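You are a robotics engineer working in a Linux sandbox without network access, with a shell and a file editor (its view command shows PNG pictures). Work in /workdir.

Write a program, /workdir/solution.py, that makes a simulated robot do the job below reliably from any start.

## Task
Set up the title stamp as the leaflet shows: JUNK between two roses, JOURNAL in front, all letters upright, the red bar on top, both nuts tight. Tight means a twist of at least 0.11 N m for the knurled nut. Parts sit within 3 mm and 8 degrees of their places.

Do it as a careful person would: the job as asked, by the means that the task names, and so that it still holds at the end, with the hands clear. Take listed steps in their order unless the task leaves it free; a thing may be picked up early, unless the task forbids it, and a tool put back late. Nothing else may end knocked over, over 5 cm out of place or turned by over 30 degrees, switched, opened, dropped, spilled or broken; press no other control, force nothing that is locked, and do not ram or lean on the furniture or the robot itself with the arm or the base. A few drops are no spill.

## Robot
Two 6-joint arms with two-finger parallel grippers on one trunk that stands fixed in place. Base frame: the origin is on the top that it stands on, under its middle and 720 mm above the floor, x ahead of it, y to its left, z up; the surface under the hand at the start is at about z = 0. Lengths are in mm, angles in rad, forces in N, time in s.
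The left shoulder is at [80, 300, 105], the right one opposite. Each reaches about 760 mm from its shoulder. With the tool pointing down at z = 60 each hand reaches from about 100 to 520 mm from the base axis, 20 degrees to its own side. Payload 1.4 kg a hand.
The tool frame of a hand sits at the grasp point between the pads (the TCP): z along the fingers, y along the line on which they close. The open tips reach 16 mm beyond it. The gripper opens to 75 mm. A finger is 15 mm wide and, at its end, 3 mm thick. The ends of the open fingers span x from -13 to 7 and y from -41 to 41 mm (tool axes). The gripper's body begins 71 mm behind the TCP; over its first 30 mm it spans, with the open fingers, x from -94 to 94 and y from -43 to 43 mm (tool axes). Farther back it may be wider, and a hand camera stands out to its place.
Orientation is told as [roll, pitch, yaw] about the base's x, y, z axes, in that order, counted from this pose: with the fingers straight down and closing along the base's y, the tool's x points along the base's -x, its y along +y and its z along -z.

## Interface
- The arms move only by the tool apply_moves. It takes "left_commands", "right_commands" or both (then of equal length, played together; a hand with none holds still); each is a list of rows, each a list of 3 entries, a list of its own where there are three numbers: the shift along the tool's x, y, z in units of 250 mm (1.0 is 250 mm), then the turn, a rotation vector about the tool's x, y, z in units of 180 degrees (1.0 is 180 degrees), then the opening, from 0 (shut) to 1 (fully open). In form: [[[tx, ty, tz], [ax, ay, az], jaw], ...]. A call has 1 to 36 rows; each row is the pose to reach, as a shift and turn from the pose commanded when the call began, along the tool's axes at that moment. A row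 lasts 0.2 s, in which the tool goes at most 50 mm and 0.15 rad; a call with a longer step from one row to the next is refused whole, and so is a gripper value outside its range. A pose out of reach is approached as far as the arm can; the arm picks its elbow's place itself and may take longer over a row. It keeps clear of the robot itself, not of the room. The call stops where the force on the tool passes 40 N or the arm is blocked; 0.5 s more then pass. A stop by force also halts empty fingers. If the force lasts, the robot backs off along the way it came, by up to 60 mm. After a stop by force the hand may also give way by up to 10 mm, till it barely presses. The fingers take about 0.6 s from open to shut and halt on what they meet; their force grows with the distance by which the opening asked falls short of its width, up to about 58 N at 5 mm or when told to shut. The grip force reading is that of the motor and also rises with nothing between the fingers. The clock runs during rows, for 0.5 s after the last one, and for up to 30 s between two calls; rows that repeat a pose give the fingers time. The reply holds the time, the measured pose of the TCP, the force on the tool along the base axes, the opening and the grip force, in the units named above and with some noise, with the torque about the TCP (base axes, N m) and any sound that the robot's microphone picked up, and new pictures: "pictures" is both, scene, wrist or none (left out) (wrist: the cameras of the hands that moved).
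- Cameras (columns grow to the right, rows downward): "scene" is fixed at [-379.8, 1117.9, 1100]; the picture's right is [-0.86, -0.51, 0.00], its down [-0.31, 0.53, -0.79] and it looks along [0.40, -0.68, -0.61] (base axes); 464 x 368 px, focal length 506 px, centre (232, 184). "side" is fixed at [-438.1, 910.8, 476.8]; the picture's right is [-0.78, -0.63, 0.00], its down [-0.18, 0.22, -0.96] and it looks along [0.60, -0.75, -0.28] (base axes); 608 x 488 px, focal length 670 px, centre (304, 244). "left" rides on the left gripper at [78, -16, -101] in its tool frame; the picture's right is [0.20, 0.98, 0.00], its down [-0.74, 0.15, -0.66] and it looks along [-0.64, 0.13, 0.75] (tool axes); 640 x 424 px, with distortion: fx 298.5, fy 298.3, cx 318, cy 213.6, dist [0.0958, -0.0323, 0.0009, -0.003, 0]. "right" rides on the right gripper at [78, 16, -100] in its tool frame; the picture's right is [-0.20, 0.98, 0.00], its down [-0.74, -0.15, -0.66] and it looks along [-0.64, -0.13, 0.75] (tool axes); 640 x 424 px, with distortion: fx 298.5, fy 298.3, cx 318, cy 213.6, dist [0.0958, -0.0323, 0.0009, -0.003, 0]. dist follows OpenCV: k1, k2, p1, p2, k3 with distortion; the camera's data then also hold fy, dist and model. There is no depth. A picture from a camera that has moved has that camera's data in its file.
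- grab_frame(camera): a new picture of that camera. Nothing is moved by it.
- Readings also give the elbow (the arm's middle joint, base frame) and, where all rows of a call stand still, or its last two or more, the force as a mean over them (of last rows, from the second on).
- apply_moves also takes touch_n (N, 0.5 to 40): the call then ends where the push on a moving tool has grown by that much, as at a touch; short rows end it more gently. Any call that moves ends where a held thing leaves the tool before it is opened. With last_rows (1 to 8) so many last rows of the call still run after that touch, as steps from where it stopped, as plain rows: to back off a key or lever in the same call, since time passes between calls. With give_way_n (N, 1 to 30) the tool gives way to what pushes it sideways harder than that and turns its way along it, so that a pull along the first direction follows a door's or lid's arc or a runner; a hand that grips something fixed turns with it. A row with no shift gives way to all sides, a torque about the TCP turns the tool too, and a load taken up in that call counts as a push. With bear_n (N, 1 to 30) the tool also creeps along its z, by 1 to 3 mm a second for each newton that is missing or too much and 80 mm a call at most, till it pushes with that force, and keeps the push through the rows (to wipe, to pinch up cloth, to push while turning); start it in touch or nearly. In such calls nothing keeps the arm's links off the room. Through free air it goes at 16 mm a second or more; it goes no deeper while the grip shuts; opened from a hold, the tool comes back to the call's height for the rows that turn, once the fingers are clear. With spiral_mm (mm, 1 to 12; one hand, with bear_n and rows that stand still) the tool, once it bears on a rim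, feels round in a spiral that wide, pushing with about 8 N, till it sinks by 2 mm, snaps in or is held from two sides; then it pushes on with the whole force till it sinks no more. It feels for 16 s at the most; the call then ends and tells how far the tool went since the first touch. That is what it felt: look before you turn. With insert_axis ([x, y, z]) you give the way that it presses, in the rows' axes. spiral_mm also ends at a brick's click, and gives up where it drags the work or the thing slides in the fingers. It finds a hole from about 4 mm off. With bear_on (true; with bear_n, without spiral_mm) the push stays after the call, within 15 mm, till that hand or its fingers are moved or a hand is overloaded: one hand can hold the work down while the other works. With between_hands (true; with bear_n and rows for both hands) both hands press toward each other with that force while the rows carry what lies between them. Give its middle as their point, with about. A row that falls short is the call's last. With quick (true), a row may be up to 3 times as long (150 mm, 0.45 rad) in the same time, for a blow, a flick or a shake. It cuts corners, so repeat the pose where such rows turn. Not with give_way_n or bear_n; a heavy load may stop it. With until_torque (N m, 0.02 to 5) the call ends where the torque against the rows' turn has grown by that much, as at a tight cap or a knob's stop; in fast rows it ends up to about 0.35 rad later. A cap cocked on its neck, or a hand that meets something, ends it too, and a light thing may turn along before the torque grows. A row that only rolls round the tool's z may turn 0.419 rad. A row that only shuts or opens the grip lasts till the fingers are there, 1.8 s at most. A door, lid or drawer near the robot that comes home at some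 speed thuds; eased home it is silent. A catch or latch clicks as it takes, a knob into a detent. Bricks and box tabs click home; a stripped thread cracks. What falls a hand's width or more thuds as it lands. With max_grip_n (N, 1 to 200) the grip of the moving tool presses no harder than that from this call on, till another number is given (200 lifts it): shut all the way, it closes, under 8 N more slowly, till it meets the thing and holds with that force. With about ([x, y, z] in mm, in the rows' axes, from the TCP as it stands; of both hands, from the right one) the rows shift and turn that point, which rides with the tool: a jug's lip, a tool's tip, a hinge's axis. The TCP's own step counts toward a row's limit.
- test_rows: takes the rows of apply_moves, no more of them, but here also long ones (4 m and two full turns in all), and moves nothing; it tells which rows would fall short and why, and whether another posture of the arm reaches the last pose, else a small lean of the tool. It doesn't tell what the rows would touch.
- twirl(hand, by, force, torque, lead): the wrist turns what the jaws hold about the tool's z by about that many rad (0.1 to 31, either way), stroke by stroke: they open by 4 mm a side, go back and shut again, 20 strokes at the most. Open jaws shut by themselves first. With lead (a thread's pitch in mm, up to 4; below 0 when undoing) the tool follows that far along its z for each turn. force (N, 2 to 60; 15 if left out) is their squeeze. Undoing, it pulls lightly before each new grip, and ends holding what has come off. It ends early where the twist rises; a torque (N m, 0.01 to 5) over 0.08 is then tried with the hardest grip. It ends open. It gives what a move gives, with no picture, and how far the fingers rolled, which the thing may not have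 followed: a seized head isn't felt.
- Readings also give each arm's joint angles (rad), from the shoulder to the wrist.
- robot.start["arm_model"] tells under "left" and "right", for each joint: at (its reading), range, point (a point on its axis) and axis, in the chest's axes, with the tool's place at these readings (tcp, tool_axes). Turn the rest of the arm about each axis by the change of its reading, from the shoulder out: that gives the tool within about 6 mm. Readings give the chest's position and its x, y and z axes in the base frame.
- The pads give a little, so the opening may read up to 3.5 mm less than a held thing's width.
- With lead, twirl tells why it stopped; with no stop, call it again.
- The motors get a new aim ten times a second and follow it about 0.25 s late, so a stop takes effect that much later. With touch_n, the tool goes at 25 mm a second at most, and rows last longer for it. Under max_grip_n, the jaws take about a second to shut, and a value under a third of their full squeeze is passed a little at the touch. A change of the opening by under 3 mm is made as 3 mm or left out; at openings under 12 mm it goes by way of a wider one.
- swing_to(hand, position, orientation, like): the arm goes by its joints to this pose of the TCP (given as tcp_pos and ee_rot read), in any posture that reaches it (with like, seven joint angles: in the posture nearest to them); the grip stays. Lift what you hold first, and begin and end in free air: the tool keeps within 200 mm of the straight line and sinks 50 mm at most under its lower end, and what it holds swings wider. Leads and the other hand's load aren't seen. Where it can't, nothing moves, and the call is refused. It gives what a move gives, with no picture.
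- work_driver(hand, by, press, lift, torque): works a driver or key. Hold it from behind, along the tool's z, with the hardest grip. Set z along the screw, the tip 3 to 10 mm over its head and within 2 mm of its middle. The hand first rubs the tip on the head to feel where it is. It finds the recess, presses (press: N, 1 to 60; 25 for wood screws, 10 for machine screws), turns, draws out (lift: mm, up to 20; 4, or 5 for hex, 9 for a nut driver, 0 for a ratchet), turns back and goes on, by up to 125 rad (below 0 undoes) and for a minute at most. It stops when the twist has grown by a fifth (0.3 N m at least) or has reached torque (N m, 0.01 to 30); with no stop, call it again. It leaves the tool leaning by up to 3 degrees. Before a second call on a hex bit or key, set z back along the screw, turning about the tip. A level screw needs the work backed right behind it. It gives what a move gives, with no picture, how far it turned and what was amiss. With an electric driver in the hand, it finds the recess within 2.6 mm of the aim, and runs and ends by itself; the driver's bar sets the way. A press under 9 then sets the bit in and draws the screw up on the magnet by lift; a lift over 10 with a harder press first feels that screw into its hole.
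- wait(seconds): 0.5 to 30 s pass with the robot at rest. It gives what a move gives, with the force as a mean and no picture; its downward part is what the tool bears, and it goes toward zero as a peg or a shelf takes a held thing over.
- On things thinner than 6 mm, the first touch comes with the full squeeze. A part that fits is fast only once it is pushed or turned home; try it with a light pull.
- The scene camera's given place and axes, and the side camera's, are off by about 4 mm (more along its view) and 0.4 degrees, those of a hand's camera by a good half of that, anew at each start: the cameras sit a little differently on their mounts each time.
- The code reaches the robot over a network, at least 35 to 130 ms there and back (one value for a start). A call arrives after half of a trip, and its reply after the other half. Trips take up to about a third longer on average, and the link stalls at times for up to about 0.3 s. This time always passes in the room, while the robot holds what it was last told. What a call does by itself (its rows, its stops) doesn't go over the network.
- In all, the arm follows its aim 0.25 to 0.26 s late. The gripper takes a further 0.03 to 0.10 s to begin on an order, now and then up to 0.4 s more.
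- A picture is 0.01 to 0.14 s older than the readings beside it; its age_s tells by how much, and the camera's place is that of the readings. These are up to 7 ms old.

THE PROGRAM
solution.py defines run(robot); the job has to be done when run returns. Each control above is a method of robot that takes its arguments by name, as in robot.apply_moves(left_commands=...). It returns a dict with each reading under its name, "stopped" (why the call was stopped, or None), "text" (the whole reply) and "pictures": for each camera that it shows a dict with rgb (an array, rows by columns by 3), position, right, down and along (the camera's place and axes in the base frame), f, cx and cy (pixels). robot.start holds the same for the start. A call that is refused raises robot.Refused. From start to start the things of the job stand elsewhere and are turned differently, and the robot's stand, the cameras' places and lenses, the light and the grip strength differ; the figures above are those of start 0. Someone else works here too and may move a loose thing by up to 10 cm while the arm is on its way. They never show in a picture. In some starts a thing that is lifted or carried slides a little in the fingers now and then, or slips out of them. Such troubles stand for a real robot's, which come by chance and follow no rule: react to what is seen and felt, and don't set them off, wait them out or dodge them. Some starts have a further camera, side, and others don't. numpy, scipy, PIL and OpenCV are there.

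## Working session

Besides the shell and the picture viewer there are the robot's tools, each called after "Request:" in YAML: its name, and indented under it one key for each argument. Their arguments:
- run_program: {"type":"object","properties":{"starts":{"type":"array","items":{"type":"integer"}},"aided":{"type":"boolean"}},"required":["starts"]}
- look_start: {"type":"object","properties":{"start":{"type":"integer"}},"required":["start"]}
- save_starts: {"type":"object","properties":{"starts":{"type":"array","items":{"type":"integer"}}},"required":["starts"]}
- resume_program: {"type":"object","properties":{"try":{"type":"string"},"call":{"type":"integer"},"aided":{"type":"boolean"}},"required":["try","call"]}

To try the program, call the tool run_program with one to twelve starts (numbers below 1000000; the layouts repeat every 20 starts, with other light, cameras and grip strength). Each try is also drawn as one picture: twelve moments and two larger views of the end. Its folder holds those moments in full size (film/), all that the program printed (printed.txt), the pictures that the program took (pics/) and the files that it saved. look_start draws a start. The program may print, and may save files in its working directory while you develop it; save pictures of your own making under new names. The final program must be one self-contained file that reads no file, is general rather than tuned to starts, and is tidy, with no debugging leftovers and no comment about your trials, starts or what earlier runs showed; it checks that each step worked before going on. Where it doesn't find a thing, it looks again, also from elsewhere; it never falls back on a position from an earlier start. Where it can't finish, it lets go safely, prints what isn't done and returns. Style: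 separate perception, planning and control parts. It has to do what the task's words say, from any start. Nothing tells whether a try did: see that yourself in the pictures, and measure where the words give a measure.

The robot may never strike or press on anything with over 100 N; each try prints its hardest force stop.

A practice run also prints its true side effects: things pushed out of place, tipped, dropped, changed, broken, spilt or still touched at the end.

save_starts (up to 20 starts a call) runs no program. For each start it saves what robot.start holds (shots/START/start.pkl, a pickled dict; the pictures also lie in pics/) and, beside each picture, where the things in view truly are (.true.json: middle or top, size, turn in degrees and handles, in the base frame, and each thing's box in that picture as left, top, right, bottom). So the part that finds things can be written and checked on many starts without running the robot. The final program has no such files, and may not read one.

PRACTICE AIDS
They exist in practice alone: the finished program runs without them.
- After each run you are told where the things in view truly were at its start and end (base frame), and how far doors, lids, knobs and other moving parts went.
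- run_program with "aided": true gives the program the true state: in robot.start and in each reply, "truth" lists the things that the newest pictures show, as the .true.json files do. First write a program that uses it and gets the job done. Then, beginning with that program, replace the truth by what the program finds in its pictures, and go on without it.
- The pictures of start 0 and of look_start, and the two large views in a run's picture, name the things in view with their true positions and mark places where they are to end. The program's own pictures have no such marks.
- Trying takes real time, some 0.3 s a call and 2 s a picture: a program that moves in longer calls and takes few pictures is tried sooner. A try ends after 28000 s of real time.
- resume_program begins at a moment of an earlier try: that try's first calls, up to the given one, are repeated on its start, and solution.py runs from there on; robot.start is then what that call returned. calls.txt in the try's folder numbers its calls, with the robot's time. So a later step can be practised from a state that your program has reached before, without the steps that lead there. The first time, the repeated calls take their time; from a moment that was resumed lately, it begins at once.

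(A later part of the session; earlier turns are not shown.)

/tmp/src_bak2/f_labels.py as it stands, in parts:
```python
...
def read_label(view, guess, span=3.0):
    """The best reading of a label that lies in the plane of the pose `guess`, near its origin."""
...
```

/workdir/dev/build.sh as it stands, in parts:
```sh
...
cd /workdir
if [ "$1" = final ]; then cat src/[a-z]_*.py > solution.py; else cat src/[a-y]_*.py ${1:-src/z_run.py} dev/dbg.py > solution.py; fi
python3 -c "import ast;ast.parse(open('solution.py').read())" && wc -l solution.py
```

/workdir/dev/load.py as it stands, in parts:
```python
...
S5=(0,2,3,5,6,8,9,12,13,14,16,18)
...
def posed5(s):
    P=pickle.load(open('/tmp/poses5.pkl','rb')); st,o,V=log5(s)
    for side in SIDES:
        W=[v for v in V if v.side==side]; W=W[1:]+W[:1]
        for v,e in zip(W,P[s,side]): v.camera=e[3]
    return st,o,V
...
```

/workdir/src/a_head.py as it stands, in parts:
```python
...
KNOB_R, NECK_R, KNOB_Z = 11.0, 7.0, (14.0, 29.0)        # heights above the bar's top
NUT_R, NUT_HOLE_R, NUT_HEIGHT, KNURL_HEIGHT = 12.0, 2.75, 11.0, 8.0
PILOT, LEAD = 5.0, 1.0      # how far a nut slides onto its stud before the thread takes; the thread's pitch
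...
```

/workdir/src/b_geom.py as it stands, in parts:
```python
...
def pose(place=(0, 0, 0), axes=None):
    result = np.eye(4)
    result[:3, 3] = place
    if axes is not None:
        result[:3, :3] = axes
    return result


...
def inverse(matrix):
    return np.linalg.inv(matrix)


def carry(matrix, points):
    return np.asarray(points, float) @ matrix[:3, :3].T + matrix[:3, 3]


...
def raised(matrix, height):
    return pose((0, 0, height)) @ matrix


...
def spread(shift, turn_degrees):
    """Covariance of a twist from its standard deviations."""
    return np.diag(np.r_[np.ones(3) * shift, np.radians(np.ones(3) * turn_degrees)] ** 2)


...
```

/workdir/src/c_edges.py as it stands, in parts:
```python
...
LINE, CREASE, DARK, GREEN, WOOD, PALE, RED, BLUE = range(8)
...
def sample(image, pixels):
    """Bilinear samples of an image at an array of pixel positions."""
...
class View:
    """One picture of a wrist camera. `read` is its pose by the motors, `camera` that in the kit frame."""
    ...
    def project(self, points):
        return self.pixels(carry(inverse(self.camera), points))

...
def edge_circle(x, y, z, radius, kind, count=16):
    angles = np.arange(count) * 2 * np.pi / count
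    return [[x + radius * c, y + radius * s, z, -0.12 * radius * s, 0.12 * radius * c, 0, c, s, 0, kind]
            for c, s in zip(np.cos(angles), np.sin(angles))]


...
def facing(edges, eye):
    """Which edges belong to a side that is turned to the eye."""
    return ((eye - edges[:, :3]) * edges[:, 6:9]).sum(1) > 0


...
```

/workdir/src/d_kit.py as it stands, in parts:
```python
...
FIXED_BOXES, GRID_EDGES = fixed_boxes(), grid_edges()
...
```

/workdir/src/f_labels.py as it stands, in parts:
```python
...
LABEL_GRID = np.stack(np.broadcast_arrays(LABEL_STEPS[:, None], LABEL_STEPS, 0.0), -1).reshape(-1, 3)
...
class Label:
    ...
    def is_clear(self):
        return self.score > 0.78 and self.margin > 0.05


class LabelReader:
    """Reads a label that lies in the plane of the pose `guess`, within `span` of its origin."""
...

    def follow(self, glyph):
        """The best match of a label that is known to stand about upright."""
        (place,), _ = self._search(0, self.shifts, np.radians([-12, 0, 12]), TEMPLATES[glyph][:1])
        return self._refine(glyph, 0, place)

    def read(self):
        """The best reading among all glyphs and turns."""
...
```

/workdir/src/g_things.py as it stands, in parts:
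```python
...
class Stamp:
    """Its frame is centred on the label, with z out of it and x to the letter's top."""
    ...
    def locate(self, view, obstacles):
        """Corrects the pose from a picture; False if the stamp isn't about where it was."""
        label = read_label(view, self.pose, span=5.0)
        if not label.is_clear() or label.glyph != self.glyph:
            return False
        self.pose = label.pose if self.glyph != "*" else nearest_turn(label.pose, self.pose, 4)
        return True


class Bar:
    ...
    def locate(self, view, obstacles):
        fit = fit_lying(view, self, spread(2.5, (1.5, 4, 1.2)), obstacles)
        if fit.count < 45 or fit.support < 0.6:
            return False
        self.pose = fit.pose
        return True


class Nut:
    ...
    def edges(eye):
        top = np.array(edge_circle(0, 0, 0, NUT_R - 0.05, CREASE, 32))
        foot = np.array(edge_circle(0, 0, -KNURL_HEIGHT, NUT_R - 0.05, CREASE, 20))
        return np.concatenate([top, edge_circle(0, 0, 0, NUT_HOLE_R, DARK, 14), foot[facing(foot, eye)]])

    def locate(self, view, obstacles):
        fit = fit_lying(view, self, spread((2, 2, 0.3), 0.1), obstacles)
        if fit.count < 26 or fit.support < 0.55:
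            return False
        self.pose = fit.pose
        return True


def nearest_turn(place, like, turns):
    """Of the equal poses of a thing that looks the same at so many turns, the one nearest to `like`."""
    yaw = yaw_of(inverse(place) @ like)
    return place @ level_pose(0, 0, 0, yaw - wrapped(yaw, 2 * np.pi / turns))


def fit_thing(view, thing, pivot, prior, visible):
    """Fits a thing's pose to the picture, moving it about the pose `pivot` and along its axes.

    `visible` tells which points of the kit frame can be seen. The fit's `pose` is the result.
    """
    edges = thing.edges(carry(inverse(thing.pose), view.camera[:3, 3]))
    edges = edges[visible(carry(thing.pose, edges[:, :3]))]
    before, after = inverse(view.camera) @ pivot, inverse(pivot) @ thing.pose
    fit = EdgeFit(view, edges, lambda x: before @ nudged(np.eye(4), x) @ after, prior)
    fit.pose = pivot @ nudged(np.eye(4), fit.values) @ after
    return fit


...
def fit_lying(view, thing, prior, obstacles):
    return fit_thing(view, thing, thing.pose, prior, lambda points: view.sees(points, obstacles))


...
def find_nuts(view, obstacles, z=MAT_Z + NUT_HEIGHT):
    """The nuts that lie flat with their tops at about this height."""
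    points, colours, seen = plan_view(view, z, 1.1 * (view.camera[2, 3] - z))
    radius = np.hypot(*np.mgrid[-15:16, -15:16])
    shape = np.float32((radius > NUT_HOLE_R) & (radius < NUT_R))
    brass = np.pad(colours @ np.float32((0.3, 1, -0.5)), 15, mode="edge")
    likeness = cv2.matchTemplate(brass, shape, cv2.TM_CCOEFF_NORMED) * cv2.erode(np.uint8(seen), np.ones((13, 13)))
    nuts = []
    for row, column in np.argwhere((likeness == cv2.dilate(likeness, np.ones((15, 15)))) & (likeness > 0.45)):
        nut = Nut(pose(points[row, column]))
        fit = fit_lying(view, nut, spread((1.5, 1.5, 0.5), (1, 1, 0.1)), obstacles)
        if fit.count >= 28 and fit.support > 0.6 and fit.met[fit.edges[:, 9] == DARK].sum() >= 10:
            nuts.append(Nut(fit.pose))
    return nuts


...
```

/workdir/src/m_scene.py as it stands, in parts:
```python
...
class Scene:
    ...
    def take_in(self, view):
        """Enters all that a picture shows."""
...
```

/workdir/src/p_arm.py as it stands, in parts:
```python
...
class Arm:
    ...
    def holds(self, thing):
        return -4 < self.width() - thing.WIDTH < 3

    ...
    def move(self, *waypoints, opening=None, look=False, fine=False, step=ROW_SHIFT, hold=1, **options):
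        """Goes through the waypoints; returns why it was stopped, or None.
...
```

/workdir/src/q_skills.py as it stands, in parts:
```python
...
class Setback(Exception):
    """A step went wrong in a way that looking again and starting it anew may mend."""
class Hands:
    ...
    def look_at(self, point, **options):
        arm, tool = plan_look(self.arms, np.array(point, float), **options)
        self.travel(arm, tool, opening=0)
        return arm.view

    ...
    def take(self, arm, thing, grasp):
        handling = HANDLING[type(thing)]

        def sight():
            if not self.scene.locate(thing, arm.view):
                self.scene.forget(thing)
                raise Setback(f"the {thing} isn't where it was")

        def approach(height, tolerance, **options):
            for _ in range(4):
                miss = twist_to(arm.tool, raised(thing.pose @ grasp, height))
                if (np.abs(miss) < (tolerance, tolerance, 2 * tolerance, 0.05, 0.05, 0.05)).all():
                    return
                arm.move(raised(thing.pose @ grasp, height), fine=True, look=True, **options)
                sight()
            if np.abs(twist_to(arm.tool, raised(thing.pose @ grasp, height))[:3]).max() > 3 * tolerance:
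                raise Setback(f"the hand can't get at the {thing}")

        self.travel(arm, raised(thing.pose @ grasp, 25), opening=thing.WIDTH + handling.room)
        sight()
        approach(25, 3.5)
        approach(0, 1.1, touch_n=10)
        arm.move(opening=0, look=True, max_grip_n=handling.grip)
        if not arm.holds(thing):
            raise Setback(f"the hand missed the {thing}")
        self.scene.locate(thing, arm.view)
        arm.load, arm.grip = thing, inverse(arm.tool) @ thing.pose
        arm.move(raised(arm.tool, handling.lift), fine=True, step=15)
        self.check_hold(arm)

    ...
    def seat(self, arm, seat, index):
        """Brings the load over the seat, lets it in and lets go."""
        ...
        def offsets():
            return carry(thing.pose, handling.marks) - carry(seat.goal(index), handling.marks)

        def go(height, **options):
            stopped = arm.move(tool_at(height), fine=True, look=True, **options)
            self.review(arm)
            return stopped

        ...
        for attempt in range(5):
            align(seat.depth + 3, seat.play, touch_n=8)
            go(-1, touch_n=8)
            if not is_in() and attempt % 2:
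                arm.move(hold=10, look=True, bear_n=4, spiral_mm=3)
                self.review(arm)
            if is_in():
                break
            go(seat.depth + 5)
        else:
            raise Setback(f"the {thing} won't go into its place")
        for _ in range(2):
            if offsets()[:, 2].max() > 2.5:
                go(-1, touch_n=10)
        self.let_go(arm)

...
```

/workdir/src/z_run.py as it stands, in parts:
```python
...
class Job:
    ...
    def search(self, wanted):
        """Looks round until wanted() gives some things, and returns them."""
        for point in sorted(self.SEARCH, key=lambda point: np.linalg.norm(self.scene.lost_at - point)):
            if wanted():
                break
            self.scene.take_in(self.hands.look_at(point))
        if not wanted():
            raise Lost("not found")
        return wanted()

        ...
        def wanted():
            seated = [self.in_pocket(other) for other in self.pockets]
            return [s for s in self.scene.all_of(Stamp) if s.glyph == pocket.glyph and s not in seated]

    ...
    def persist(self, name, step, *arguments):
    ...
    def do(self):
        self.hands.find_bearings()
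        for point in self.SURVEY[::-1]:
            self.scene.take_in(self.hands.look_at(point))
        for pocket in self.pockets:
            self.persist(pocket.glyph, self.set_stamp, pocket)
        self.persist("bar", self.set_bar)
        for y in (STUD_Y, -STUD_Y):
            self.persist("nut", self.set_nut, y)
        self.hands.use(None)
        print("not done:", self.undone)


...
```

```bash
cd /workdir; python3 - <<'EOF'
import re
def sub(f,a,b,c=1):
    s=open(f).read(); assert a in s,(f,a); open(f,'w').write(s.replace(a,b,c))
g='src/g_things.py'
sub(g,'''        label = read_label(view, self.pose, span=5.0)
        if not label.is_clear() or label.glyph != self.glyph:
            return False
        self.pose = label.pose if self.glyph != "*" else nearest_turn(label.pose, self.pose, 4)
        return True
''','''        reader = LabelReader(view, self.pose, 5)
        label = reader.follow(self.glyph)
        if label.score > max(0.55, reader.read().score - 0.1):
            self.pose = label.pose
            return True
        if not reader.is_washed_out():
            return False
        fit = fit_lying(view, self, spread((1, 1, 0.01), (0.01, 0.01, 1)), obstacles)
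        if fit.count < 25 or fit.support < 0.6:
            return False
        self.pose = fit.pose
        return True
''')
sub(g,'''        top = np.array(edge_circle(0, 0, 0, NUT_R - 0.05, CREASE, 32))
        foot = np.array(edge_circle(0, 0, -KNURL_HEIGHT, NUT_R - 0.05, CREASE, 20))
        return np.concatenate([top, edge_circle(0, 0, 0, NUT_HOLE_R, DARK, 14), foot[facing(foot, eye)]])
''','''        outline, chamfer = (np.array(edge_circle(0, 0, 0, NUT_R - inset, CREASE, 32)) for inset in (0.3, 0.7))
        return np.concatenate([outline[~facing(outline, eye)], chamfer[facing(chamfer, eye)],
                               edge_circle(0, 0, 0, NUT_HOLE_R, DARK, 14)])
''')
sub(g,'''        fit = fit_lying(view, self, spread((2, 2, 0.3), 0.1), obstacles)
        if fit.count < 26 or fit.support < 0.55:''','''        fit = fit_lying(view, self, spread((2, 2, 0.01), 0.01), obstacles)
        if fit.count < 18 or fit.support < 0.6:''')
sub(g,'spread((1.5, 1.5, 0.5), (1, 1, 0.1))','spread((1.5, 1.5, 0.01), 0.01)')
sub(g,'fit.count >= 28 and fit.support > 0.6','fit.count >= 28 and fit.support > 0.7')
s=open(g).read(); a=s.index('def nearest_turn'); b=s.index('def fit_thing'); open(g,'w').write(s[:a]+s[b:])
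sub('src/a_head.py','12.0, 2.75, 11.0, 8.0','12.0, 3.1, 11.0, 8.0')
sub('src/f_labels.py','''    def follow(self, glyph):''','''    def is_washed_out(self):
        """Whether glare has turned the place plain white."""
        colours = sample(self.view.image, self.view.project(carry(self.guess, LABEL_GRID)))
        return np.percentile(colours.mean(1), 25) > 0.8

    def follow(self, glyph):''')
sub('src/f_labels.py','self.score > 0.78 and self.margin > 0.05','self.score > (0.7 if self.glyph == "*" else 0.8) and self.margin > 0.06')
q='src/q_skills.py'
sub(q,'''        def approach(height, tolerance, **options):''','''        def approach(height, tolerance, **options):''')
sub(q,'''                arm.move(raised(thing.pose @ grasp, height), fine=True, look=True, **options)
                sight()
''','''                arm.move(raised(thing.pose @ grasp, height), fine=True, look=True, **options)
                self.scene.locate(thing, arm.view)
''')
sub(q,'''        arm.move(opening=0, look=True, max_grip_n=handling.grip)
        if not arm.holds(thing):
            raise Setback(f"the hand missed the {thing}")
        self.scene.locate(thing, arm.view)
        arm.load, arm.grip = thing, inverse(arm.tool) @ thing.pose
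        arm.move(raised(arm.tool, handling.lift), fine=True, step=15)
''','''        before = arm.tool
        arm.move(opening=0, look=True, max_grip_n=handling.grip)
        if not arm.holds(thing):
            raise Setback(f"the hand missed the {thing}")
        if arm.tool[2, 3] - before[2, 3] > 0.8:     # it may have lifted the thing by an unknown part of that
            arm.move(opening=thing.WIDTH + handling.slack)
            arm.move(opening=0, look=True, max_grip_n=handling.grip)
        for locate_first in (False, True):
            if locate_first:
                self.scene.locate(thing, arm.view)
            arm.grip = inverse(arm.tool) @ thing.pose
            arm.grip[1, 3] = 0
            thing.pose = arm.tool @ arm.grip
        arm.load = thing
        arm.move(raised(arm.tool, handling.lift), fine=True, step=15, look=True)
''')
sub(q,'''            go(seat.depth + 5)
''','''            if offsets()[:, 2].min() > seat.depth + 5 and attempt:
                raise Setback(f"something is in the way of the {thing}")
            go(seat.depth + 5, touch_n=8)
''')
z='src/z_run.py'
sub(z,'''        for point in sorted(self.SEARCH, key=lambda point: np.linalg.norm(self.scene.lost_at - point)):
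            if wanted():
                break
            self.scene.take_in(self.hands.look_at(point))
''','''        points = sorted(self.SEARCH, key=lambda point: np.linalg.norm(self.scene.lost_at - point))
        for point, turn in itertools.product(points, (0, 1)):
            if wanted():
                break
            self.scene.take_in(self.hands.look_at(point, turn=-turn * np.sign(point[1] + 1)))
''')
sub(z,'''        self.persist("bar", self.set_bar)
''','''            if self.undone:
                print("not done:", self.undone)
                return
        self.persist("bar", self.set_bar)
''')
EOF
grep -n "read_label\|nearest_turn" src/*.py; dev/build.sh; cat > /tmp/t29.py <<'EOF'
exec(open('/workdir/dev/load.py').read())
S=pickle.load(open('/tmp/lab.pkl','rb'))
def mk(d):
    v=View.__new__(View); v.__dict__.update(d); v.image=v.image.astype(np.float32)/255; return v
n=0;E=[]
for tag,cat,g,p,d in S:
    if g=='-' or cat=='held' or (tag[0]=='013_start2' and tag[1]>240): continue
    v=mk(d); t=Stamp(g,p@pose((1,-1,0))); ok=t.locate(v,FIXED_BOXES); n+=1; w=LabelReader(v,p,1).is_washed_out()
    if not ok or (w and LabelReader(v,p,3).follow(g).score<.6): print(tag,cat,g,ok,w,t.pose[:3,3]-p[:3,3])
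print(n)
for s in S5:
    st,o,V=posed5(s); k=[]
    for v in V: k+=[np.linalg.norm(x.pose[:2,3]-min((t['centre']-o for t in st['truth'] if 'nut' in t['name']),key=lambda c:np.linalg.norm(c-x.pose[:3,3]))[:2]) for x in find_nuts(v,FIXED_BOXES)]
    print(s,np.round(k,1))
EOF
python3 /tmp/t29.py | head -40
```

```text
1851 solution.py
('013_start1', 9) free * True True [ 0.25 -0.07 -0.  ]
694
0 [0.2 0.3 0.4 0.2 0.4 0.5 0.4 0.2 0.1 0.4 0.4]
2 [0.3 0.2 0.2 0.2 0.5 0.1 0.2 0.3 0.4 0.3 0.1 0.4 0.5]
3 [0.2 0.3 0.3 0.1 0.3 0.4 0.4 0.1 0.1 0.5 0.3 0.5]
5 [0.1 0.2 0.2 0.1 0.3 0.1 0.3 0.2]
6 [0.3 0.1 0.1 0.3 0.3 0.2 0.2 0.2 0.4 0.2]
8 [0.2 0.3 0.2 0.5 0.  0.4 0.1 0.3 0.2 0.2 0.1 0.1 0.3]
9 [0.1 0.2 0.3 0.3 0.1 0.4 0.4 0.3 0.3 0.  0.1 0.2 0.4]
12 [0.2 0.  0.3 0.3 0.  0.4 0.1 0.4 0.3 0.2 0.3 0.4]
13 [0.2 0.2 0.1 0.3 0.4 0.2 0.3 0.2 0.4 0.4]
14 [0.4 0.8 0.3 0.3 0.  0.4 0.3 0.1 0.4 0.2 0.2 0.1]
16 [0.4 0.4 0.3 0.1 0.4 0.3 0.2 0.3 0.5 0.3 0.3 0.3]
18 [0.2 0.1 0.2 0.2 0.2 0.1 0.4 0.3 0.1 0.4 0.5]
```

Request:
run_program:
  starts: [5,7,8,9,10,11,12,13,14,15,16,17]
  aided: true

```text
start 5: the program ran to its end; ended at 701 s after 400 calls; force stops 0; side effects: none; picture: runs/014_start5/film.png
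truly, at the start (base frame, mm): rose stamp middle [310.0, 275.0, 27.0], turned -90.0 degrees; letter j stamp middle [250.0, 275.0, 27.0], turned -90.0 degrees; letter u stamp middle [250.0, -315.0, 27.0], turned 0.0 degrees; letter n stamp middle [250.0, 175.0, 27.0], turned 0.0 degrees; letter k stamp middle [310.0, -315.0, 27.0], turned -90.0 degrees; rose stamp middle [250.0, -215.0, 27.0], turned -180.0 degrees; letter j stamp middle [250.0, -265.0, 27.0], turned -90.0 degrees; letter o stamp middle [250.0, 225.0, 27.0], turned -90.0 degrees; letter u stamp middle [310.0, 125.0, 27.0], turned -180.0 degrees; letter r stamp middle [310.0, -165.0, 27.0], turned -90.0 degrees; letter n stamp middle [310.0, 225.0, 27.0], turned 0.0 degrees; letter a stamp middle [250.0, 125.0, 27.0], turned -90.0 degrees; letter l stamp middle [310.0, -215.0, 27.0], turned -90.0 degrees; pressure bar middle [399.0, -112.0, 23.0], turned 60.0 degrees; knurled nut middle [383.0, 126.0, 12.0], turned -176.0 degrees; knurled nut middle [396.0, -187.0, 12.0], turned -179.0 degrees
truly, at the end (base frame, mm): rose stamp middle [296.0, 27.0, 27.0], turned 180.0 degrees; letter j stamp middle [254.0, 37.0, 27.0], turned -90.0 degrees; letter u stamp middle [296.0, -11.0, 27.0], turned -90.0 degrees; letter n stamp middle [296.0, -30.0, 27.0], turned -90.0 degrees; letter k stamp middle [296.0, -49.0, 27.0], turned -90.0 degrees; rose stamp middle [296.0, -68.0, 27.0], turned -90.0 degrees; letter j stamp middle [296.0, 8.0, 27.0], turned -90.0 degrees; letter o stamp middle [254.0, 18.0, 27.0], turned -90.0 degrees; letter u stamp middle [254.0, -1.0, 27.0], turned -90.0 degrees; letter r stamp middle [254.0, -20.0, 27.0], turned -90.0 degrees; letter n stamp middle [254.0, -39.0,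 27.0], turned -90.0 degrees; letter l stamp middle [254.0, -77.0, 27.0], turned -90.0 degrees; pressure bar middle [275.0, -21.0, 65.0], turned 90.0 degrees; knurled nut middle [276.0, 61.0, 59.0], turned 176.0 degrees; knurled nut middle [276.0, -103.0, 59.0], turned -177.0 degrees; letter m stamp middle [310.0, -265.0, 27.0], turned 180.0 degrees
not done: []

start 7: the program ran to its end; ended at 807 s after 460 calls; force stops 0; side effects: none; picture: runs/014_start7/film.png
truly, at the start (base frame, mm): rose stamp middle [310.0, 275.0, 27.0], turned -90.0 degrees; letter j stamp middle [250.0, 275.0, 27.0], turned -90.0 degrees; letter u stamp middle [250.0, -315.0, 27.0], turned 0.0 degrees; letter n stamp middle [250.0, 175.0, 27.0], turned 0.0 degrees; letter k stamp middle [310.0, -315.0, 27.0], turned -90.0 degrees; rose stamp middle [250.0, -215.0, 27.0], turned -180.0 degrees; letter j stamp middle [250.0, -265.0, 27.0], turned -90.0 degrees; letter o stamp middle [250.0, 225.0, 27.0], turned -90.0 degrees; letter u stamp middle [310.0, 125.0, 27.0], turned -180.0 degrees; letter r stamp middle [310.0, -165.0, 27.0], turned -90.0 degrees; letter n stamp middle [310.0, 225.0, 27.0], turned 0.0 degrees; letter a stamp middle [250.0, 125.0, 27.0], turned -90.0 degrees; letter l stamp middle [310.0, -215.0, 27.0], turned -90.0 degrees; pressure bar middle [397.0, 7.0, 31.0], turned 77.0 degrees; knurled nut middle [380.0, 136.0, 12.0], turned -90.0 degrees; knurled nut middle [380.0, -176.0, 12.0], turned -90.0 degrees
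truly, at the end (base frame, mm): rose stamp middle [296.0, 27.0, 27.0], turned -180.0 degrees; letter j stamp middle [296.0, 8.0, 27.0], turned -90.0 degrees; letter u stamp middle [296.0, -11.0, 27.0], turned -90.0 degrees; letter n stamp middle [296.0, -30.0, 27.0], turned -90.0 degrees; letter k stamp middle [296.0, -49.0, 27.0], turned -90.0 degrees; rose stamp middle [296.0, -68.0, 27.0], turned -90.0 degrees; letter j stamp middle [254.0, 37.0, 27.0], turned -90.0 degrees; letter o stamp middle [254.0, 18.0, 27.0], turned -90.0 degrees; letter u stamp middle [254.0, -1.0, 27.0], turned -90.0 degrees; letter r stamp middle [254.0, -20.0, 27.0], turned -90.0 degrees; letter n stamp middle [254.0, -39.0, 27.0], turned -90.0 degrees; letter a stamp middle [254.0, -58.0, 27.0], turned -90.0 degrees; letter l stamp middle [254.0, -77.0, 27.0], turned -90.0 degrees; pressure bar middle [275.0, -20.0, 65.0], turned 90.0 degrees; knurled nut middle [276.0, 61.0, 59.0], turned -134.0 degrees; knurled nut middle [276.0, -103.0, 59.0], turned -89.0 degrees
not done: []

start 8: the program ran to its end; ended at 335 s after 159 calls; force stops 0; side effects: none; picture: runs/014_start8/film.png
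truly, at the start (base frame, mm): rose stamp middle [310.0, 325.0, 27.0], turned -90.0 degrees; letter j stamp middle [271.0, 345.0, 27.0], turned -48.0 degrees; letter u stamp middle [250.0, -265.0, 27.0], turned 0.0 degrees; letter n stamp middle [250.0, 225.0, 27.0], turned 0.0 degrees; letter k stamp middle [310.0, -265.0, 27.0], turned -90.0 degrees; rose stamp middle [250.0, -165.0, 27.0], turned -180.0 degrees; letter j stamp middle [250.0, -215.0, 27.0], turned -90.0 degrees; letter o stamp middle [250.0, 275.0, 27.0], turned -90.0 degrees; letter u stamp middle [310.0, 175.0, 27.0], turned -180.0 degrees; letter r stamp middle [310.0, -115.0, 27.0], turned -90.0 degrees; letter n stamp middle [310.0, 275.0, 27.0], turned 0.0 degrees; letter a stamp middle [250.0, 175.0, 27.0], turned -90.0 degrees; letter l stamp middle [310.0, -165.0, 27.0], turned -90.0 degrees; pressure bar middle [386.0, 58.0, 31.0], turned -95.0 degrees; knurled nut middle [380.0, 186.0, 12.0], turned -90.0 degrees; knurled nut middle [366.0, -118.0, 12.0], turned 110.0 degrees
truly, at the end (base frame, mm): rose stamp middle [296.0, 78.0, 27.0], turned -90.0 degrees; letter j stamp middle [271.0, 345.0, 27.0], turned -48.0 degrees; letter u stamp middle [296.0, 40.0, 27.0], turned -90.0 degrees; letter n stamp middle [296.0, 20.0, 27.0], turned -89.0 degrees; letter k stamp middle [296.0, 1.0, 27.0], turned -87.0 degrees; rose stamp middle [296.0, -18.0, 27.0], turned -89.0 degrees; letter j stamp middle [296.0, 58.0, 27.0], turned -91.0 degrees; letter o stamp middle [250.0, 275.0, 27.0], turned -90.0 degrees; letter u stamp middle [310.0, 175.0, 27.0], turned -180.0 degrees; letter r stamp middle [310.0, -115.0, 27.0], turned -90.0 degrees; letter n stamp middle [310.0, 275.0, 27.0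], turned 0.0 degrees; letter a stamp middle [250.0, 175.0, 27.0], turned -90.0 degrees; letter l stamp middle [310.0, -165.0, 27.0], turned -90.0 degrees; pressure bar middle [386.0, 58.0, 31.0], turned -95.0 degrees; knurled nut middle [380.0, 186.0, 12.0], turned -90.0 degrees; knurled nut middle [366.0, -118.0, 12.0], turned 110.0 degrees
not done: ['J (not found)']

start 9: the program ran to its end; ended at 1063 s after 602 calls; force stops 0; side effects: none; picture: runs/014_start9/film.png
truly, at the start (base frame, mm): rose stamp middle [310.0, 275.0, 27.0], turned -90.0 degrees; letter j stamp middle [250.0, 275.0, 27.0], turned -90.0 degrees; letter u stamp middle [250.0, -315.0, 27.0], turned 0.0 degrees; letter n stamp middle [250.0, 175.0, 27.0], turned 0.0 degrees; letter k stamp middle [310.0, -315.0, 27.0], turned -90.0 degrees; rose stamp middle [250.0, -215.0, 27.0], turned -180.0 degrees; letter j stamp middle [250.0, -265.0, 27.0], turned -90.0 degrees; letter o stamp middle [250.0, 225.0, 27.0], turned -90.0 degrees; letter u stamp middle [310.0, 125.0, 27.0], turned -180.0 degrees; letter r stamp middle [310.0, -165.0, 27.0], turned -90.0 degrees; letter n stamp middle [310.0, 225.0, 27.0], turned 0.0 degrees; letter a stamp middle [250.0, 125.0, 27.0], turned -90.0 degrees; letter l stamp middle [310.0, -215.0, 27.0], turned -90.0 degrees; pressure bar middle [397.0, -125.0, 28.0], turned -76.0 degrees; knurled nut middle [380.0, 136.0, 12.0], turned -90.0 degrees; knurled nut middle [380.0, -176.0, 12.0], turned -90.0 degrees
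truly, at the end (base frame, mm): rose stamp middle [296.0, 28.0, 27.0], turned -180.0 degrees; letter j stamp middle [253.0, 38.0, 27.0], turned -90.0 degrees; letter u stamp middle [296.0, -10.0, 27.0], turned -90.0 degrees; letter n stamp middle [296.0, -29.0, 27.0], turned -90.0 degrees; letter k stamp middle [296.0, -48.0, 27.0], turned -90.0 degrees; rose stamp middle [296.0, -67.0, 27.0], turned -90.0 degrees; letter j stamp middle [296.0, 9.0, 27.0], turned -90.0 degrees; letter o stamp middle [254.0, 18.0, 27.0], turned -90.0 degrees; letter u stamp middle [254.0, 0.0, 27.0], turned -90.0 degrees; letter r stamp middle [254.0, -19.0, 27.0], turned -90.0 degrees; letter n stamp middle [254.0, -38.0, 27.0], turned -90.0 degrees; letter a stamp middle [254.0, -57.0, 27.0], turned -90.0 degrees; letter l stamp middle [254.0, -76.0, 27.0], turned -90.0 degrees; pressure bar middle [275.0, -19.0, 65.0], turned -90.0 degrees; knurled nut middle [275.0, 63.0, 59.0], turned -161.0 degrees; knurled nut middle [275.0, -101.0, 59.0], turned -73.0 degrees
not done: ["nut (the nut isn't on its stud)"]

start 10: the program ran to its end; ended at 929 s after 576 calls; force stops 0; side effects: none; picture: runs/014_start10/film.png
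truly, at the start (base frame, mm): rose stamp middle [310.0, 275.0, 27.0], turned -90.0 degrees; letter j stamp middle [250.0, 275.0, 27.0], turned -90.0 degrees; letter u stamp middle [250.0, -315.0, 27.0], turned 0.0 degrees; letter n stamp middle [250.0, 175.0, 27.0], turned 0.0 degrees; letter k stamp middle [310.0, -315.0, 27.0], turned -90.0 degrees; rose stamp middle [250.0, -215.0, 27.0], turned -180.0 degrees; letter j stamp middle [250.0, -265.0, 27.0], turned -90.0 degrees; letter o stamp middle [250.0, 225.0, 27.0], turned -90.0 degrees; letter u stamp middle [310.0, 125.0, 27.0], turned -180.0 degrees; letter r stamp middle [310.0, -165.0, 27.0], turned -90.0 degrees; letter n stamp middle [310.0, 225.0, 27.0], turned 0.0 degrees; letter a stamp middle [250.0, 125.0, 27.0], turned -90.0 degrees; letter l stamp middle [310.0, -215.0, 27.0], turned -90.0 degrees; pressure bar middle [385.0, -20.0, 31.0], turned -90.0 degrees; knurled nut middle [380.0, 136.0, 12.0], turned -90.0 degrees; knurled nut middle [380.0, -176.0, 12.0], turned -90.0 degrees
truly, at the end (base frame, mm): rose stamp middle [296.0, 28.0, 27.0], turned -180.0 degrees; letter j stamp middle [254.0, 37.0, 27.0], turned -90.0 degrees; letter u stamp middle [296.0, -10.0, 27.0], turned -90.0 degrees; letter n stamp middle [296.0, -29.0, 27.0], turned -90.0 degrees; letter k stamp middle [296.0, -48.0, 27.0], turned -90.0 degrees; rose stamp middle [296.0, -67.0, 27.0], turned -90.0 degrees; letter j stamp middle [296.0, 9.0, 27.0], turned -90.0 degrees; letter o stamp middle [254.0, 18.0, 27.0], turned -90.0 degrees; letter u stamp middle [254.0, -1.0, 27.0], turned -90.0 degrees; letter r stamp middle [254.0, -20.0, 27.0], turned -90.0 degrees; letter n stamp middle [254.0, -39.0, 27.0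], turned -90.0 degrees; letter a stamp middle [254.0, -58.0, 27.0], turned -90.0 degrees; letter l stamp middle [254.0, -77.0, 27.0], turned -90.0 degrees; pressure bar middle [275.0, -20.0, 65.0], turned -89.0 degrees; knurled nut middle [274.0, 62.0, 59.0], turned -129.0 degrees; knurled nut middle [275.0, -102.0, 59.0], turned -59.0 degrees
not done: []

start 11: the program ran to its end; ended at 891 s after 499 calls; force stops 0; side effects: none; picture: runs/014_start11/film.png
truly, at the start (base frame, mm): rose stamp middle [310.0, 275.0, 27.0], turned -90.0 degrees; letter j stamp middle [250.0, 275.0, 27.0], turned -90.0 degrees; letter u stamp middle [250.0, -315.0, 27.0], turned 0.0 degrees; letter n stamp middle [250.0, 175.0, 27.0], turned 0.0 degrees; letter k stamp middle [310.0, -315.0, 27.0], turned -90.0 degrees; rose stamp middle [250.0, -215.0, 27.0], turned -180.0 degrees; letter j stamp middle [250.0, -265.0, 27.0], turned -90.0 degrees; letter o stamp middle [250.0, 225.0, 27.0], turned -90.0 degrees; letter u stamp middle [310.0, 125.0, 27.0], turned -180.0 degrees; letter r stamp middle [310.0, -165.0, 27.0], turned -90.0 degrees; letter n stamp middle [310.0, 225.0, 27.0], turned 0.0 degrees; letter a stamp middle [250.0, 125.0, 27.0], turned -90.0 degrees; letter l stamp middle [310.0, -215.0, 27.0], turned -90.0 degrees; pressure bar middle [385.0, -20.0, 31.0], turned -90.0 degrees; knurled nut middle [390.0, 125.0, 12.0], turned -1.0 degrees; knurled nut middle [380.0, -176.0, 12.0], turned -90.0 degrees
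truly, at the end (base frame, mm): rose stamp middle [297.0, -67.0, 27.0], turned 180.0 degrees; letter j stamp middle [297.0, 9.0, 27.0], turned -90.0 degrees; letter u stamp middle [296.0, -10.0, 27.0], turned -90.0 degrees; letter n stamp middle [296.0, -29.0, 27.0], turned -90.0 degrees; letter k stamp middle [297.0, -48.0, 27.0], turned -90.0 degrees; rose stamp middle [297.0, 28.0, 27.0], turned -90.0 degrees; letter j stamp middle [254.0, 37.0, 27.0], turned -90.0 degrees; letter o stamp middle [254.0, 18.0, 27.0], turned -90.0 degrees; letter u stamp middle [254.0, -1.0, 27.0], turned -90.0 degrees; letter r stamp middle [254.0, -20.0, 27.0], turned -90.0 degrees; letter n stamp middle [254.0, -38.0, 27.0], turned -90.0 degrees; letter a stamp middle [254.0, -57.0, 27.0], turned -90.0 degrees; letter l stamp middle [254.0, -77.0, 27.0], turned -90.0 degrees; pressure bar middle [275.0, -20.0, 65.0], turned -90.0 degrees; knurled nut middle [276.0, 63.0, 59.0], turned -42.0 degrees; knurled nut middle [275.0, -101.0, 59.0], turned -97.0 degrees
not done: []

start 12: the program ran to its end; ended at 115 s after 71 calls; force stops 0; side effects: none; picture: runs/014_start12/film.png
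truly, at the start (base frame, mm): rose stamp middle [260.0, 325.0, 27.0], turned -90.0 degrees; letter j stamp middle [200.0, 325.0, 27.0], turned -90.0 degrees; letter u stamp middle [180.0, -285.0, 27.0], turned -53.0 degrees; letter n stamp middle [200.0, 225.0, 27.0], turned 0.0 degrees; letter k stamp middle [260.0, -265.0, 27.0], turned -90.0 degrees; rose stamp middle [200.0, -165.0, 27.0], turned -180.0 degrees; letter j stamp middle [200.0, -215.0, 27.0], turned -90.0 degrees; letter o stamp middle [200.0, 275.0, 27.0], turned -90.0 degrees; letter u stamp middle [260.0, 175.0, 27.0], turned -180.0 degrees; letter r stamp middle [260.0, -115.0, 27.0], turned -90.0 degrees; letter n stamp middle [260.0, 275.0, 27.0], turned 0.0 degrees; letter a stamp middle [200.0, 175.0, 27.0], turned -90.0 degrees; letter l stamp middle [260.0, -165.0, 27.0], turned -90.0 degrees; pressure bar middle [335.0, 30.0, 31.0], turned -90.0 degrees; knurled nut middle [330.0, 186.0, 12.0], turned -90.0 degrees; knurled nut middle [330.0, -126.0, 12.0], turned -90.0 degrees
truly, at the end (base frame, mm): rose stamp middle [246.0, 78.0, 27.0], turned -180.0 degrees; letter j stamp middle [200.0, 325.0, 27.0], turned -90.0 degrees; letter u stamp middle [180.0, -285.0, 27.0], turned -53.0 degrees; letter n stamp middle [200.0, 225.0, 27.0], turned 0.0 degrees; letter k stamp middle [260.0, -265.0, 27.0], turned -90.0 degrees; rose stamp middle [200.0, -165.0, 27.0], turned -180.0 degrees; letter j stamp middle [246.0, 58.0, 27.0], turned -90.0 degrees; letter o stamp middle [200.0, 275.0, 27.0], turned -90.0 degrees; letter u stamp middle [260.0, 175.0, 27.0], turned -180.0 degrees; letter r stamp middle [260.0, -115.0, 27.0], turned -90.0 degrees; letter n stamp middle [260.0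, 275.0, 27.0], turned 0.0 degrees; letter l stamp middle [260.0, -165.0, 27.0], turned -90.0 degrees; pressure bar middle [335.0, 30.0, 31.0], turned -90.0 degrees; knurled nut middle [330.0, 186.0, 12.0], turned -90.0 degrees; knurled nut middle [330.0, -126.0, 12.0], turned -90.0 degrees; letter m stamp middle [260.0, -215.0, 27.0], turned -180.0 degrees
not done: ["U (the hand can't get at the stamp U)"]

start 13: the program ran to its end; ended at 355 s after 196 calls; force stops 0; side effects: none; picture: runs/014_start13/film.png
truly, at the start (base frame, mm): rose stamp middle [310.0, 225.0, 27.0], turned -90.0 degrees; letter j stamp middle [250.0, 225.0, 27.0], turned -90.0 degrees; letter u stamp middle [250.0, -365.0, 27.0], turned 0.0 degrees; letter n stamp middle [250.0, 125.0, 27.0], turned 0.0 degrees; letter k stamp middle [310.0, -365.0, 27.0], turned -90.0 degrees; rose stamp middle [250.0, -265.0, 27.0], turned -180.0 degrees; letter j stamp middle [250.0, -315.0, 27.0], turned -90.0 degrees; letter o stamp middle [250.0, 175.0, 27.0], turned -90.0 degrees; letter u stamp middle [310.0, 75.0, 27.0], turned -180.0 degrees; letter r stamp middle [310.0, -215.0, 27.0], turned -90.0 degrees; letter n stamp middle [310.0, 175.0, 27.0], turned 0.0 degrees; letter a stamp middle [250.0, 75.0, 27.0], turned -90.0 degrees; letter l stamp middle [310.0, -265.0, 27.0], turned -90.0 degrees; pressure bar middle [362.0, -116.0, 29.0], turned 90.0 degrees; knurled nut middle [380.0, 86.0, 12.0], turned -90.0 degrees; knurled nut middle [380.0, -226.0, 12.0], turned -90.0 degrees
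truly, at the end (base frame, mm): rose stamp middle [296.0, -117.0, 27.0], turned 180.0 degrees; letter j stamp middle [296.0, -41.0, 27.0], turned -92.0 degrees; letter u stamp middle [254.0, -51.0, 27.0], turned -89.0 degrees; letter n stamp middle [249.0, 116.0, 27.0], turned 0.0 degrees; letter k stamp middle [296.0, -98.0, 27.0], turned -89.0 degrees; rose stamp middle [296.0, -23.0, 27.0], turned -90.0 degrees; letter j stamp middle [254.0, -13.0, 27.0], turned -90.0 degrees; letter o stamp middle [254.0, -32.0, 27.0], turned -90.0 degrees; letter u stamp middle [296.0, -61.0, 27.0], turned -90.0 degrees; letter r stamp middle [254.0, -70.0, 27.0], turned -90.0 degrees; letter n stamp middle [296.0, -79.0, 27.0], turned -90.0 degrees; letter a stamp middle [250.0, 75.0, 27.0], turned -90.0 degrees; letter l stamp middle [310.0, -265.0, 27.0], turned -90.0 degrees; pressure bar middle [362.0, -116.0, 29.0], turned 90.0 degrees; knurled nut middle [380.0, 86.0, 12.0], turned -90.0 degrees; knurled nut middle [380.0, -226.0, 12.0], turned -90.0 degrees
not done: ['N (the hand missed the stamp N)']

start 14: the program ran to its end; ended at 229 s after 138 calls; force stops 0; side effects: none; picture: runs/014_start14/film.png
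truly, at the start (base frame, mm): rose stamp middle [260.0, 325.0, 27.0], turned -90.0 degrees; letter j stamp middle [200.0, 325.0, 27.0], turned -90.0 degrees; letter u stamp middle [200.0, -265.0, 27.0], turned 0.0 degrees; letter n stamp middle [200.0, 225.0, 27.0], turned 0.0 degrees; letter k stamp middle [260.0, -265.0, 27.0], turned -90.0 degrees; rose stamp middle [200.0, -165.0, 27.0], turned -180.0 degrees; letter j stamp middle [200.0, -215.0, 27.0], turned -90.0 degrees; letter o stamp middle [200.0, 275.0, 27.0], turned -90.0 degrees; letter u stamp middle [260.0, 175.0, 27.0], turned -180.0 degrees; letter r stamp middle [260.0, -115.0, 27.0], turned -90.0 degrees; letter n stamp middle [260.0, 275.0, 27.0], turned 0.0 degrees; letter a stamp middle [200.0, 175.0, 27.0], turned -90.0 degrees; letter l stamp middle [260.0, -165.0, 27.0], turned -90.0 degrees; pressure bar middle [359.0, 33.0, 29.0], turned -98.0 degrees; knurled nut middle [330.0, 186.0, 12.0], turned -90.0 degrees; knurled nut middle [331.0, -107.0, 12.0], turned -19.0 degrees
truly, at the end (base frame, mm): rose stamp middle [246.0, -18.0, 27.0], turned 180.0 degrees; letter j stamp middle [200.0, 325.0, 27.0], turned -90.0 degrees; letter u stamp middle [246.0, 39.0, 27.0], turned -90.0 degrees; letter n stamp middle [207.0, 191.0, 36.0], turned -13.0 degrees; letter k stamp middle [246.0, 1.0, 27.0], turned -89.0 degrees; rose stamp middle [246.0, 77.0, 27.0], turned -90.0 degrees; letter j stamp middle [246.0, 59.0, 27.0], turned -90.0 degrees; letter o stamp middle [200.0, 275.0, 27.0], turned -90.0 degrees; letter u stamp middle [260.0, 175.0, 27.0], turned -180.0 degrees; letter r stamp middle [260.0, -115.0, 27.0], turned -90.0 degrees; letter n stamp middle [246.0, 21.0, 27.0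], turned -90.0 degrees; letter a stamp middle [200.0, 175.0, 27.0], turned -90.0 degrees; letter l stamp middle [260.0, -165.0, 27.0], turned -90.0 degrees; pressure bar middle [359.0, 33.0, 29.0], turned -97.0 degrees; knurled nut middle [330.0, 186.0, 12.0], turned -90.0 degrees; knurled nut middle [331.0, -107.0, 12.0], turned -19.0 degrees
not done: ["J (the hand can't get at the stamp J)"]

start 15: the program ran to its end; ended at 728 s after 387 calls; force stops 0; side effects: none; picture: runs/014_start15/film.png
truly, at the start (base frame, mm): rose stamp middle [310.0, 275.0, 27.0], turned -90.0 degrees; letter j stamp middle [250.0, 275.0, 27.0], turned -90.0 degrees; letter u stamp middle [250.0, -315.0, 27.0], turned 0.0 degrees; letter n stamp middle [250.0, 175.0, 27.0], turned 0.0 degrees; letter k stamp middle [310.0, -315.0, 27.0], turned -90.0 degrees; rose stamp middle [250.0, -215.0, 27.0], turned -180.0 degrees; letter j stamp middle [250.0, -265.0, 27.0], turned -90.0 degrees; letter o stamp middle [250.0, 225.0, 27.0], turned -90.0 degrees; letter u stamp middle [310.0, 125.0, 27.0], turned -180.0 degrees; letter r stamp middle [310.0, -165.0, 27.0], turned -90.0 degrees; letter n stamp middle [310.0, 225.0, 27.0], turned 0.0 degrees; letter a stamp middle [250.0, 125.0, 27.0], turned -90.0 degrees; letter l stamp middle [310.0, -215.0, 27.0], turned -90.0 degrees; pressure bar middle [385.0, -20.0, 31.0], turned -90.0 degrees; knurled nut middle [399.0, 156.0, 12.0], turned 3.0 degrees; knurled nut middle [380.0, -176.0, 12.0], turned -90.0 degrees
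truly, at the end (base frame, mm): rose stamp middle [296.0, 28.0, 27.0], turned 180.0 degrees; letter j stamp middle [254.0, 37.0, 27.0], turned -90.0 degrees; letter u stamp middle [296.0, -10.0, 27.0], turned -89.0 degrees; letter n stamp middle [296.0, -30.0, 27.0], turned -89.0 degrees; letter k stamp middle [296.0, -49.0, 27.0], turned -88.0 degrees; rose stamp middle [296.0, -67.0, 27.0], turned -90.0 degrees; letter j stamp middle [296.0, 8.0, 27.0], turned -90.0 degrees; letter o stamp middle [254.0, 18.0, 27.0], turned -91.0 degrees; letter u stamp middle [254.0, -1.0, 27.0], turned -90.0 degrees; letter r stamp middle [254.0, -20.0, 27.0], turned -90.0 degrees; letter n stamp middle [254.0, -39.0, 27.0], turned -89.0 degrees; letter a stamp middle [254.0, -58.0, 27.0], turned -90.0 degrees; letter l stamp middle [254.0, -77.0, 27.0], turned -90.0 degrees; pressure bar middle [275.0, -20.0, 65.0], turned -90.0 degrees; knurled nut middle [326.0, 81.0, 15.0], turned -1.0 degrees; knurled nut middle [276.0, 62.0, 59.0], turned -7.0 degrees
not done: ['nut (not found)']

start 16: the program ran to its end; ended at 757 s after 440 calls; force stops 0; side effects: none; picture: runs/014_start16/film.png
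truly, at the start (base frame, mm): rose stamp middle [310.0, 275.0, 27.0], turned -90.0 degrees; letter j stamp middle [250.0, 275.0, 27.0], turned -90.0 degrees; letter u stamp middle [250.0, -315.0, 27.0], turned 0.0 degrees; letter n stamp middle [250.0, 175.0, 27.0], turned 0.0 degrees; letter k stamp middle [310.0, -315.0, 27.0], turned -90.0 degrees; rose stamp middle [250.0, -215.0, 27.0], turned -180.0 degrees; letter j stamp middle [250.0, -265.0, 27.0], turned -90.0 degrees; letter o stamp middle [250.0, 225.0, 27.0], turned -90.0 degrees; letter u stamp middle [310.0, 125.0, 27.0], turned -180.0 degrees; letter r stamp middle [310.0, -165.0, 27.0], turned -90.0 degrees; letter n stamp middle [310.0, 225.0, 27.0], turned 0.0 degrees; letter a stamp middle [250.0, 125.0, 27.0], turned -90.0 degrees; letter l stamp middle [310.0, -215.0, 27.0], turned -90.0 degrees; pressure bar middle [363.0, -6.0, 29.0], turned -83.0 degrees; knurled nut middle [380.0, 136.0, 12.0], turned -90.0 degrees; knurled nut middle [362.0, -156.0, 12.0], turned -104.0 degrees
truly, at the end (base frame, mm): rose stamp middle [296.0, -68.0, 27.0], turned -180.0 degrees; letter j stamp middle [296.0, 8.0, 27.0], turned -90.0 degrees; letter u stamp middle [296.0, -11.0, 27.0], turned -90.0 degrees; letter n stamp middle [296.0, -30.0, 27.0], turned -90.0 degrees; letter k stamp middle [296.0, -49.0, 27.0], turned -90.0 degrees; rose stamp middle [296.0, 27.0, 27.0], turned -90.0 degrees; letter j stamp middle [254.0, 36.0, 27.0], turned -90.0 degrees; letter o stamp middle [254.0, 17.0, 27.0], turned -90.0 degrees; letter u stamp middle [254.0, -2.0, 27.0], turned -90.0 degrees; letter r stamp middle [254.0, -21.0, 27.0], turned -90.0 degrees; letter n stamp middle [254.0, -40.0, 27.0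], turned -90.0 degrees; letter l stamp middle [254.0, -78.0, 27.0], turned -90.0 degrees; pressure bar middle [274.0, -21.0, 65.0], turned -90.0 degrees; knurled nut middle [275.0, 61.0, 59.0], turned -135.0 degrees; knurled nut middle [275.0, -103.0, 59.0], turned -78.0 degrees; letter m stamp middle [310.0, -265.0, 27.0], turned -180.0 degrees
not done: []

start 17: the program ran to its end; ended at 736 s after 418 calls; force stops 0; side effects: none; picture: runs/014_start17/film.png
truly, at the start (base frame, mm): rose stamp middle [310.0, 325.0, 27.0], turned -90.0 degrees; letter j stamp middle [250.0, 325.0, 27.0], turned -90.0 degrees; letter u stamp middle [250.0, -265.0, 27.0], turned 0.0 degrees; letter n stamp middle [250.0, 225.0, 27.0], turned 0.0 degrees; letter k stamp middle [310.0, -265.0, 27.0], turned -90.0 degrees; rose stamp middle [250.0, -165.0, 27.0], turned -180.0 degrees; letter j stamp middle [250.0, -215.0, 27.0], turned -90.0 degrees; letter o stamp middle [250.0, 275.0, 27.0], turned -90.0 degrees; letter u stamp middle [310.0, 175.0, 27.0], turned -180.0 degrees; letter r stamp middle [310.0, -115.0, 27.0], turned -90.0 degrees; letter n stamp middle [310.0, 275.0, 27.0], turned 0.0 degrees; letter a stamp middle [250.0, 175.0, 27.0], turned -90.0 degrees; letter l stamp middle [310.0, -165.0, 27.0], turned -90.0 degrees; pressure bar middle [385.0, 30.0, 31.0], turned -90.0 degrees; knurled nut middle [362.0, 201.0, 12.0], turned -138.0 degrees; knurled nut middle [380.0, -126.0, 12.0], turned -90.0 degrees
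truly, at the end (base frame, mm): rose stamp middle [296.0, 77.0, 27.0], turned -90.0 degrees; letter j stamp middle [254.0, 87.0, 27.0], turned -90.0 degrees; letter u stamp middle [296.0, 40.0, 27.0], turned -88.0 degrees; letter n stamp middle [296.0, 20.0, 27.0], turned -90.0 degrees; letter k stamp middle [296.0, 1.0, 27.0], turned -90.0 degrees; rose stamp middle [296.0, -18.0, 27.0], turned -90.0 degrees; letter j stamp middle [296.0, 58.0, 27.0], turned -90.0 degrees; letter o stamp middle [254.0, 68.0, 27.0], turned -90.0 degrees; letter u stamp middle [254.0, 49.0, 27.0], turned -90.0 degrees; letter r stamp middle [254.0, 30.0, 27.0], turned -90.0 degrees; letter n stamp middle [254.0, 11.0, 27.0], turned -90.0 degrees; letter a stamp middle [254.0, -8.0, 27.0], turned -90.0 degrees; letter l stamp middle [254.0, -27.0, 27.0], turned -90.0 degrees; pressure bar middle [274.0, 31.0, 65.0], turned -90.0 degrees; knurled nut middle [275.0, 112.0, 59.0], turned -148.0 degrees; knurled nut middle [274.0, -52.0, 59.0], turned -60.0 degrees
not done: []
```

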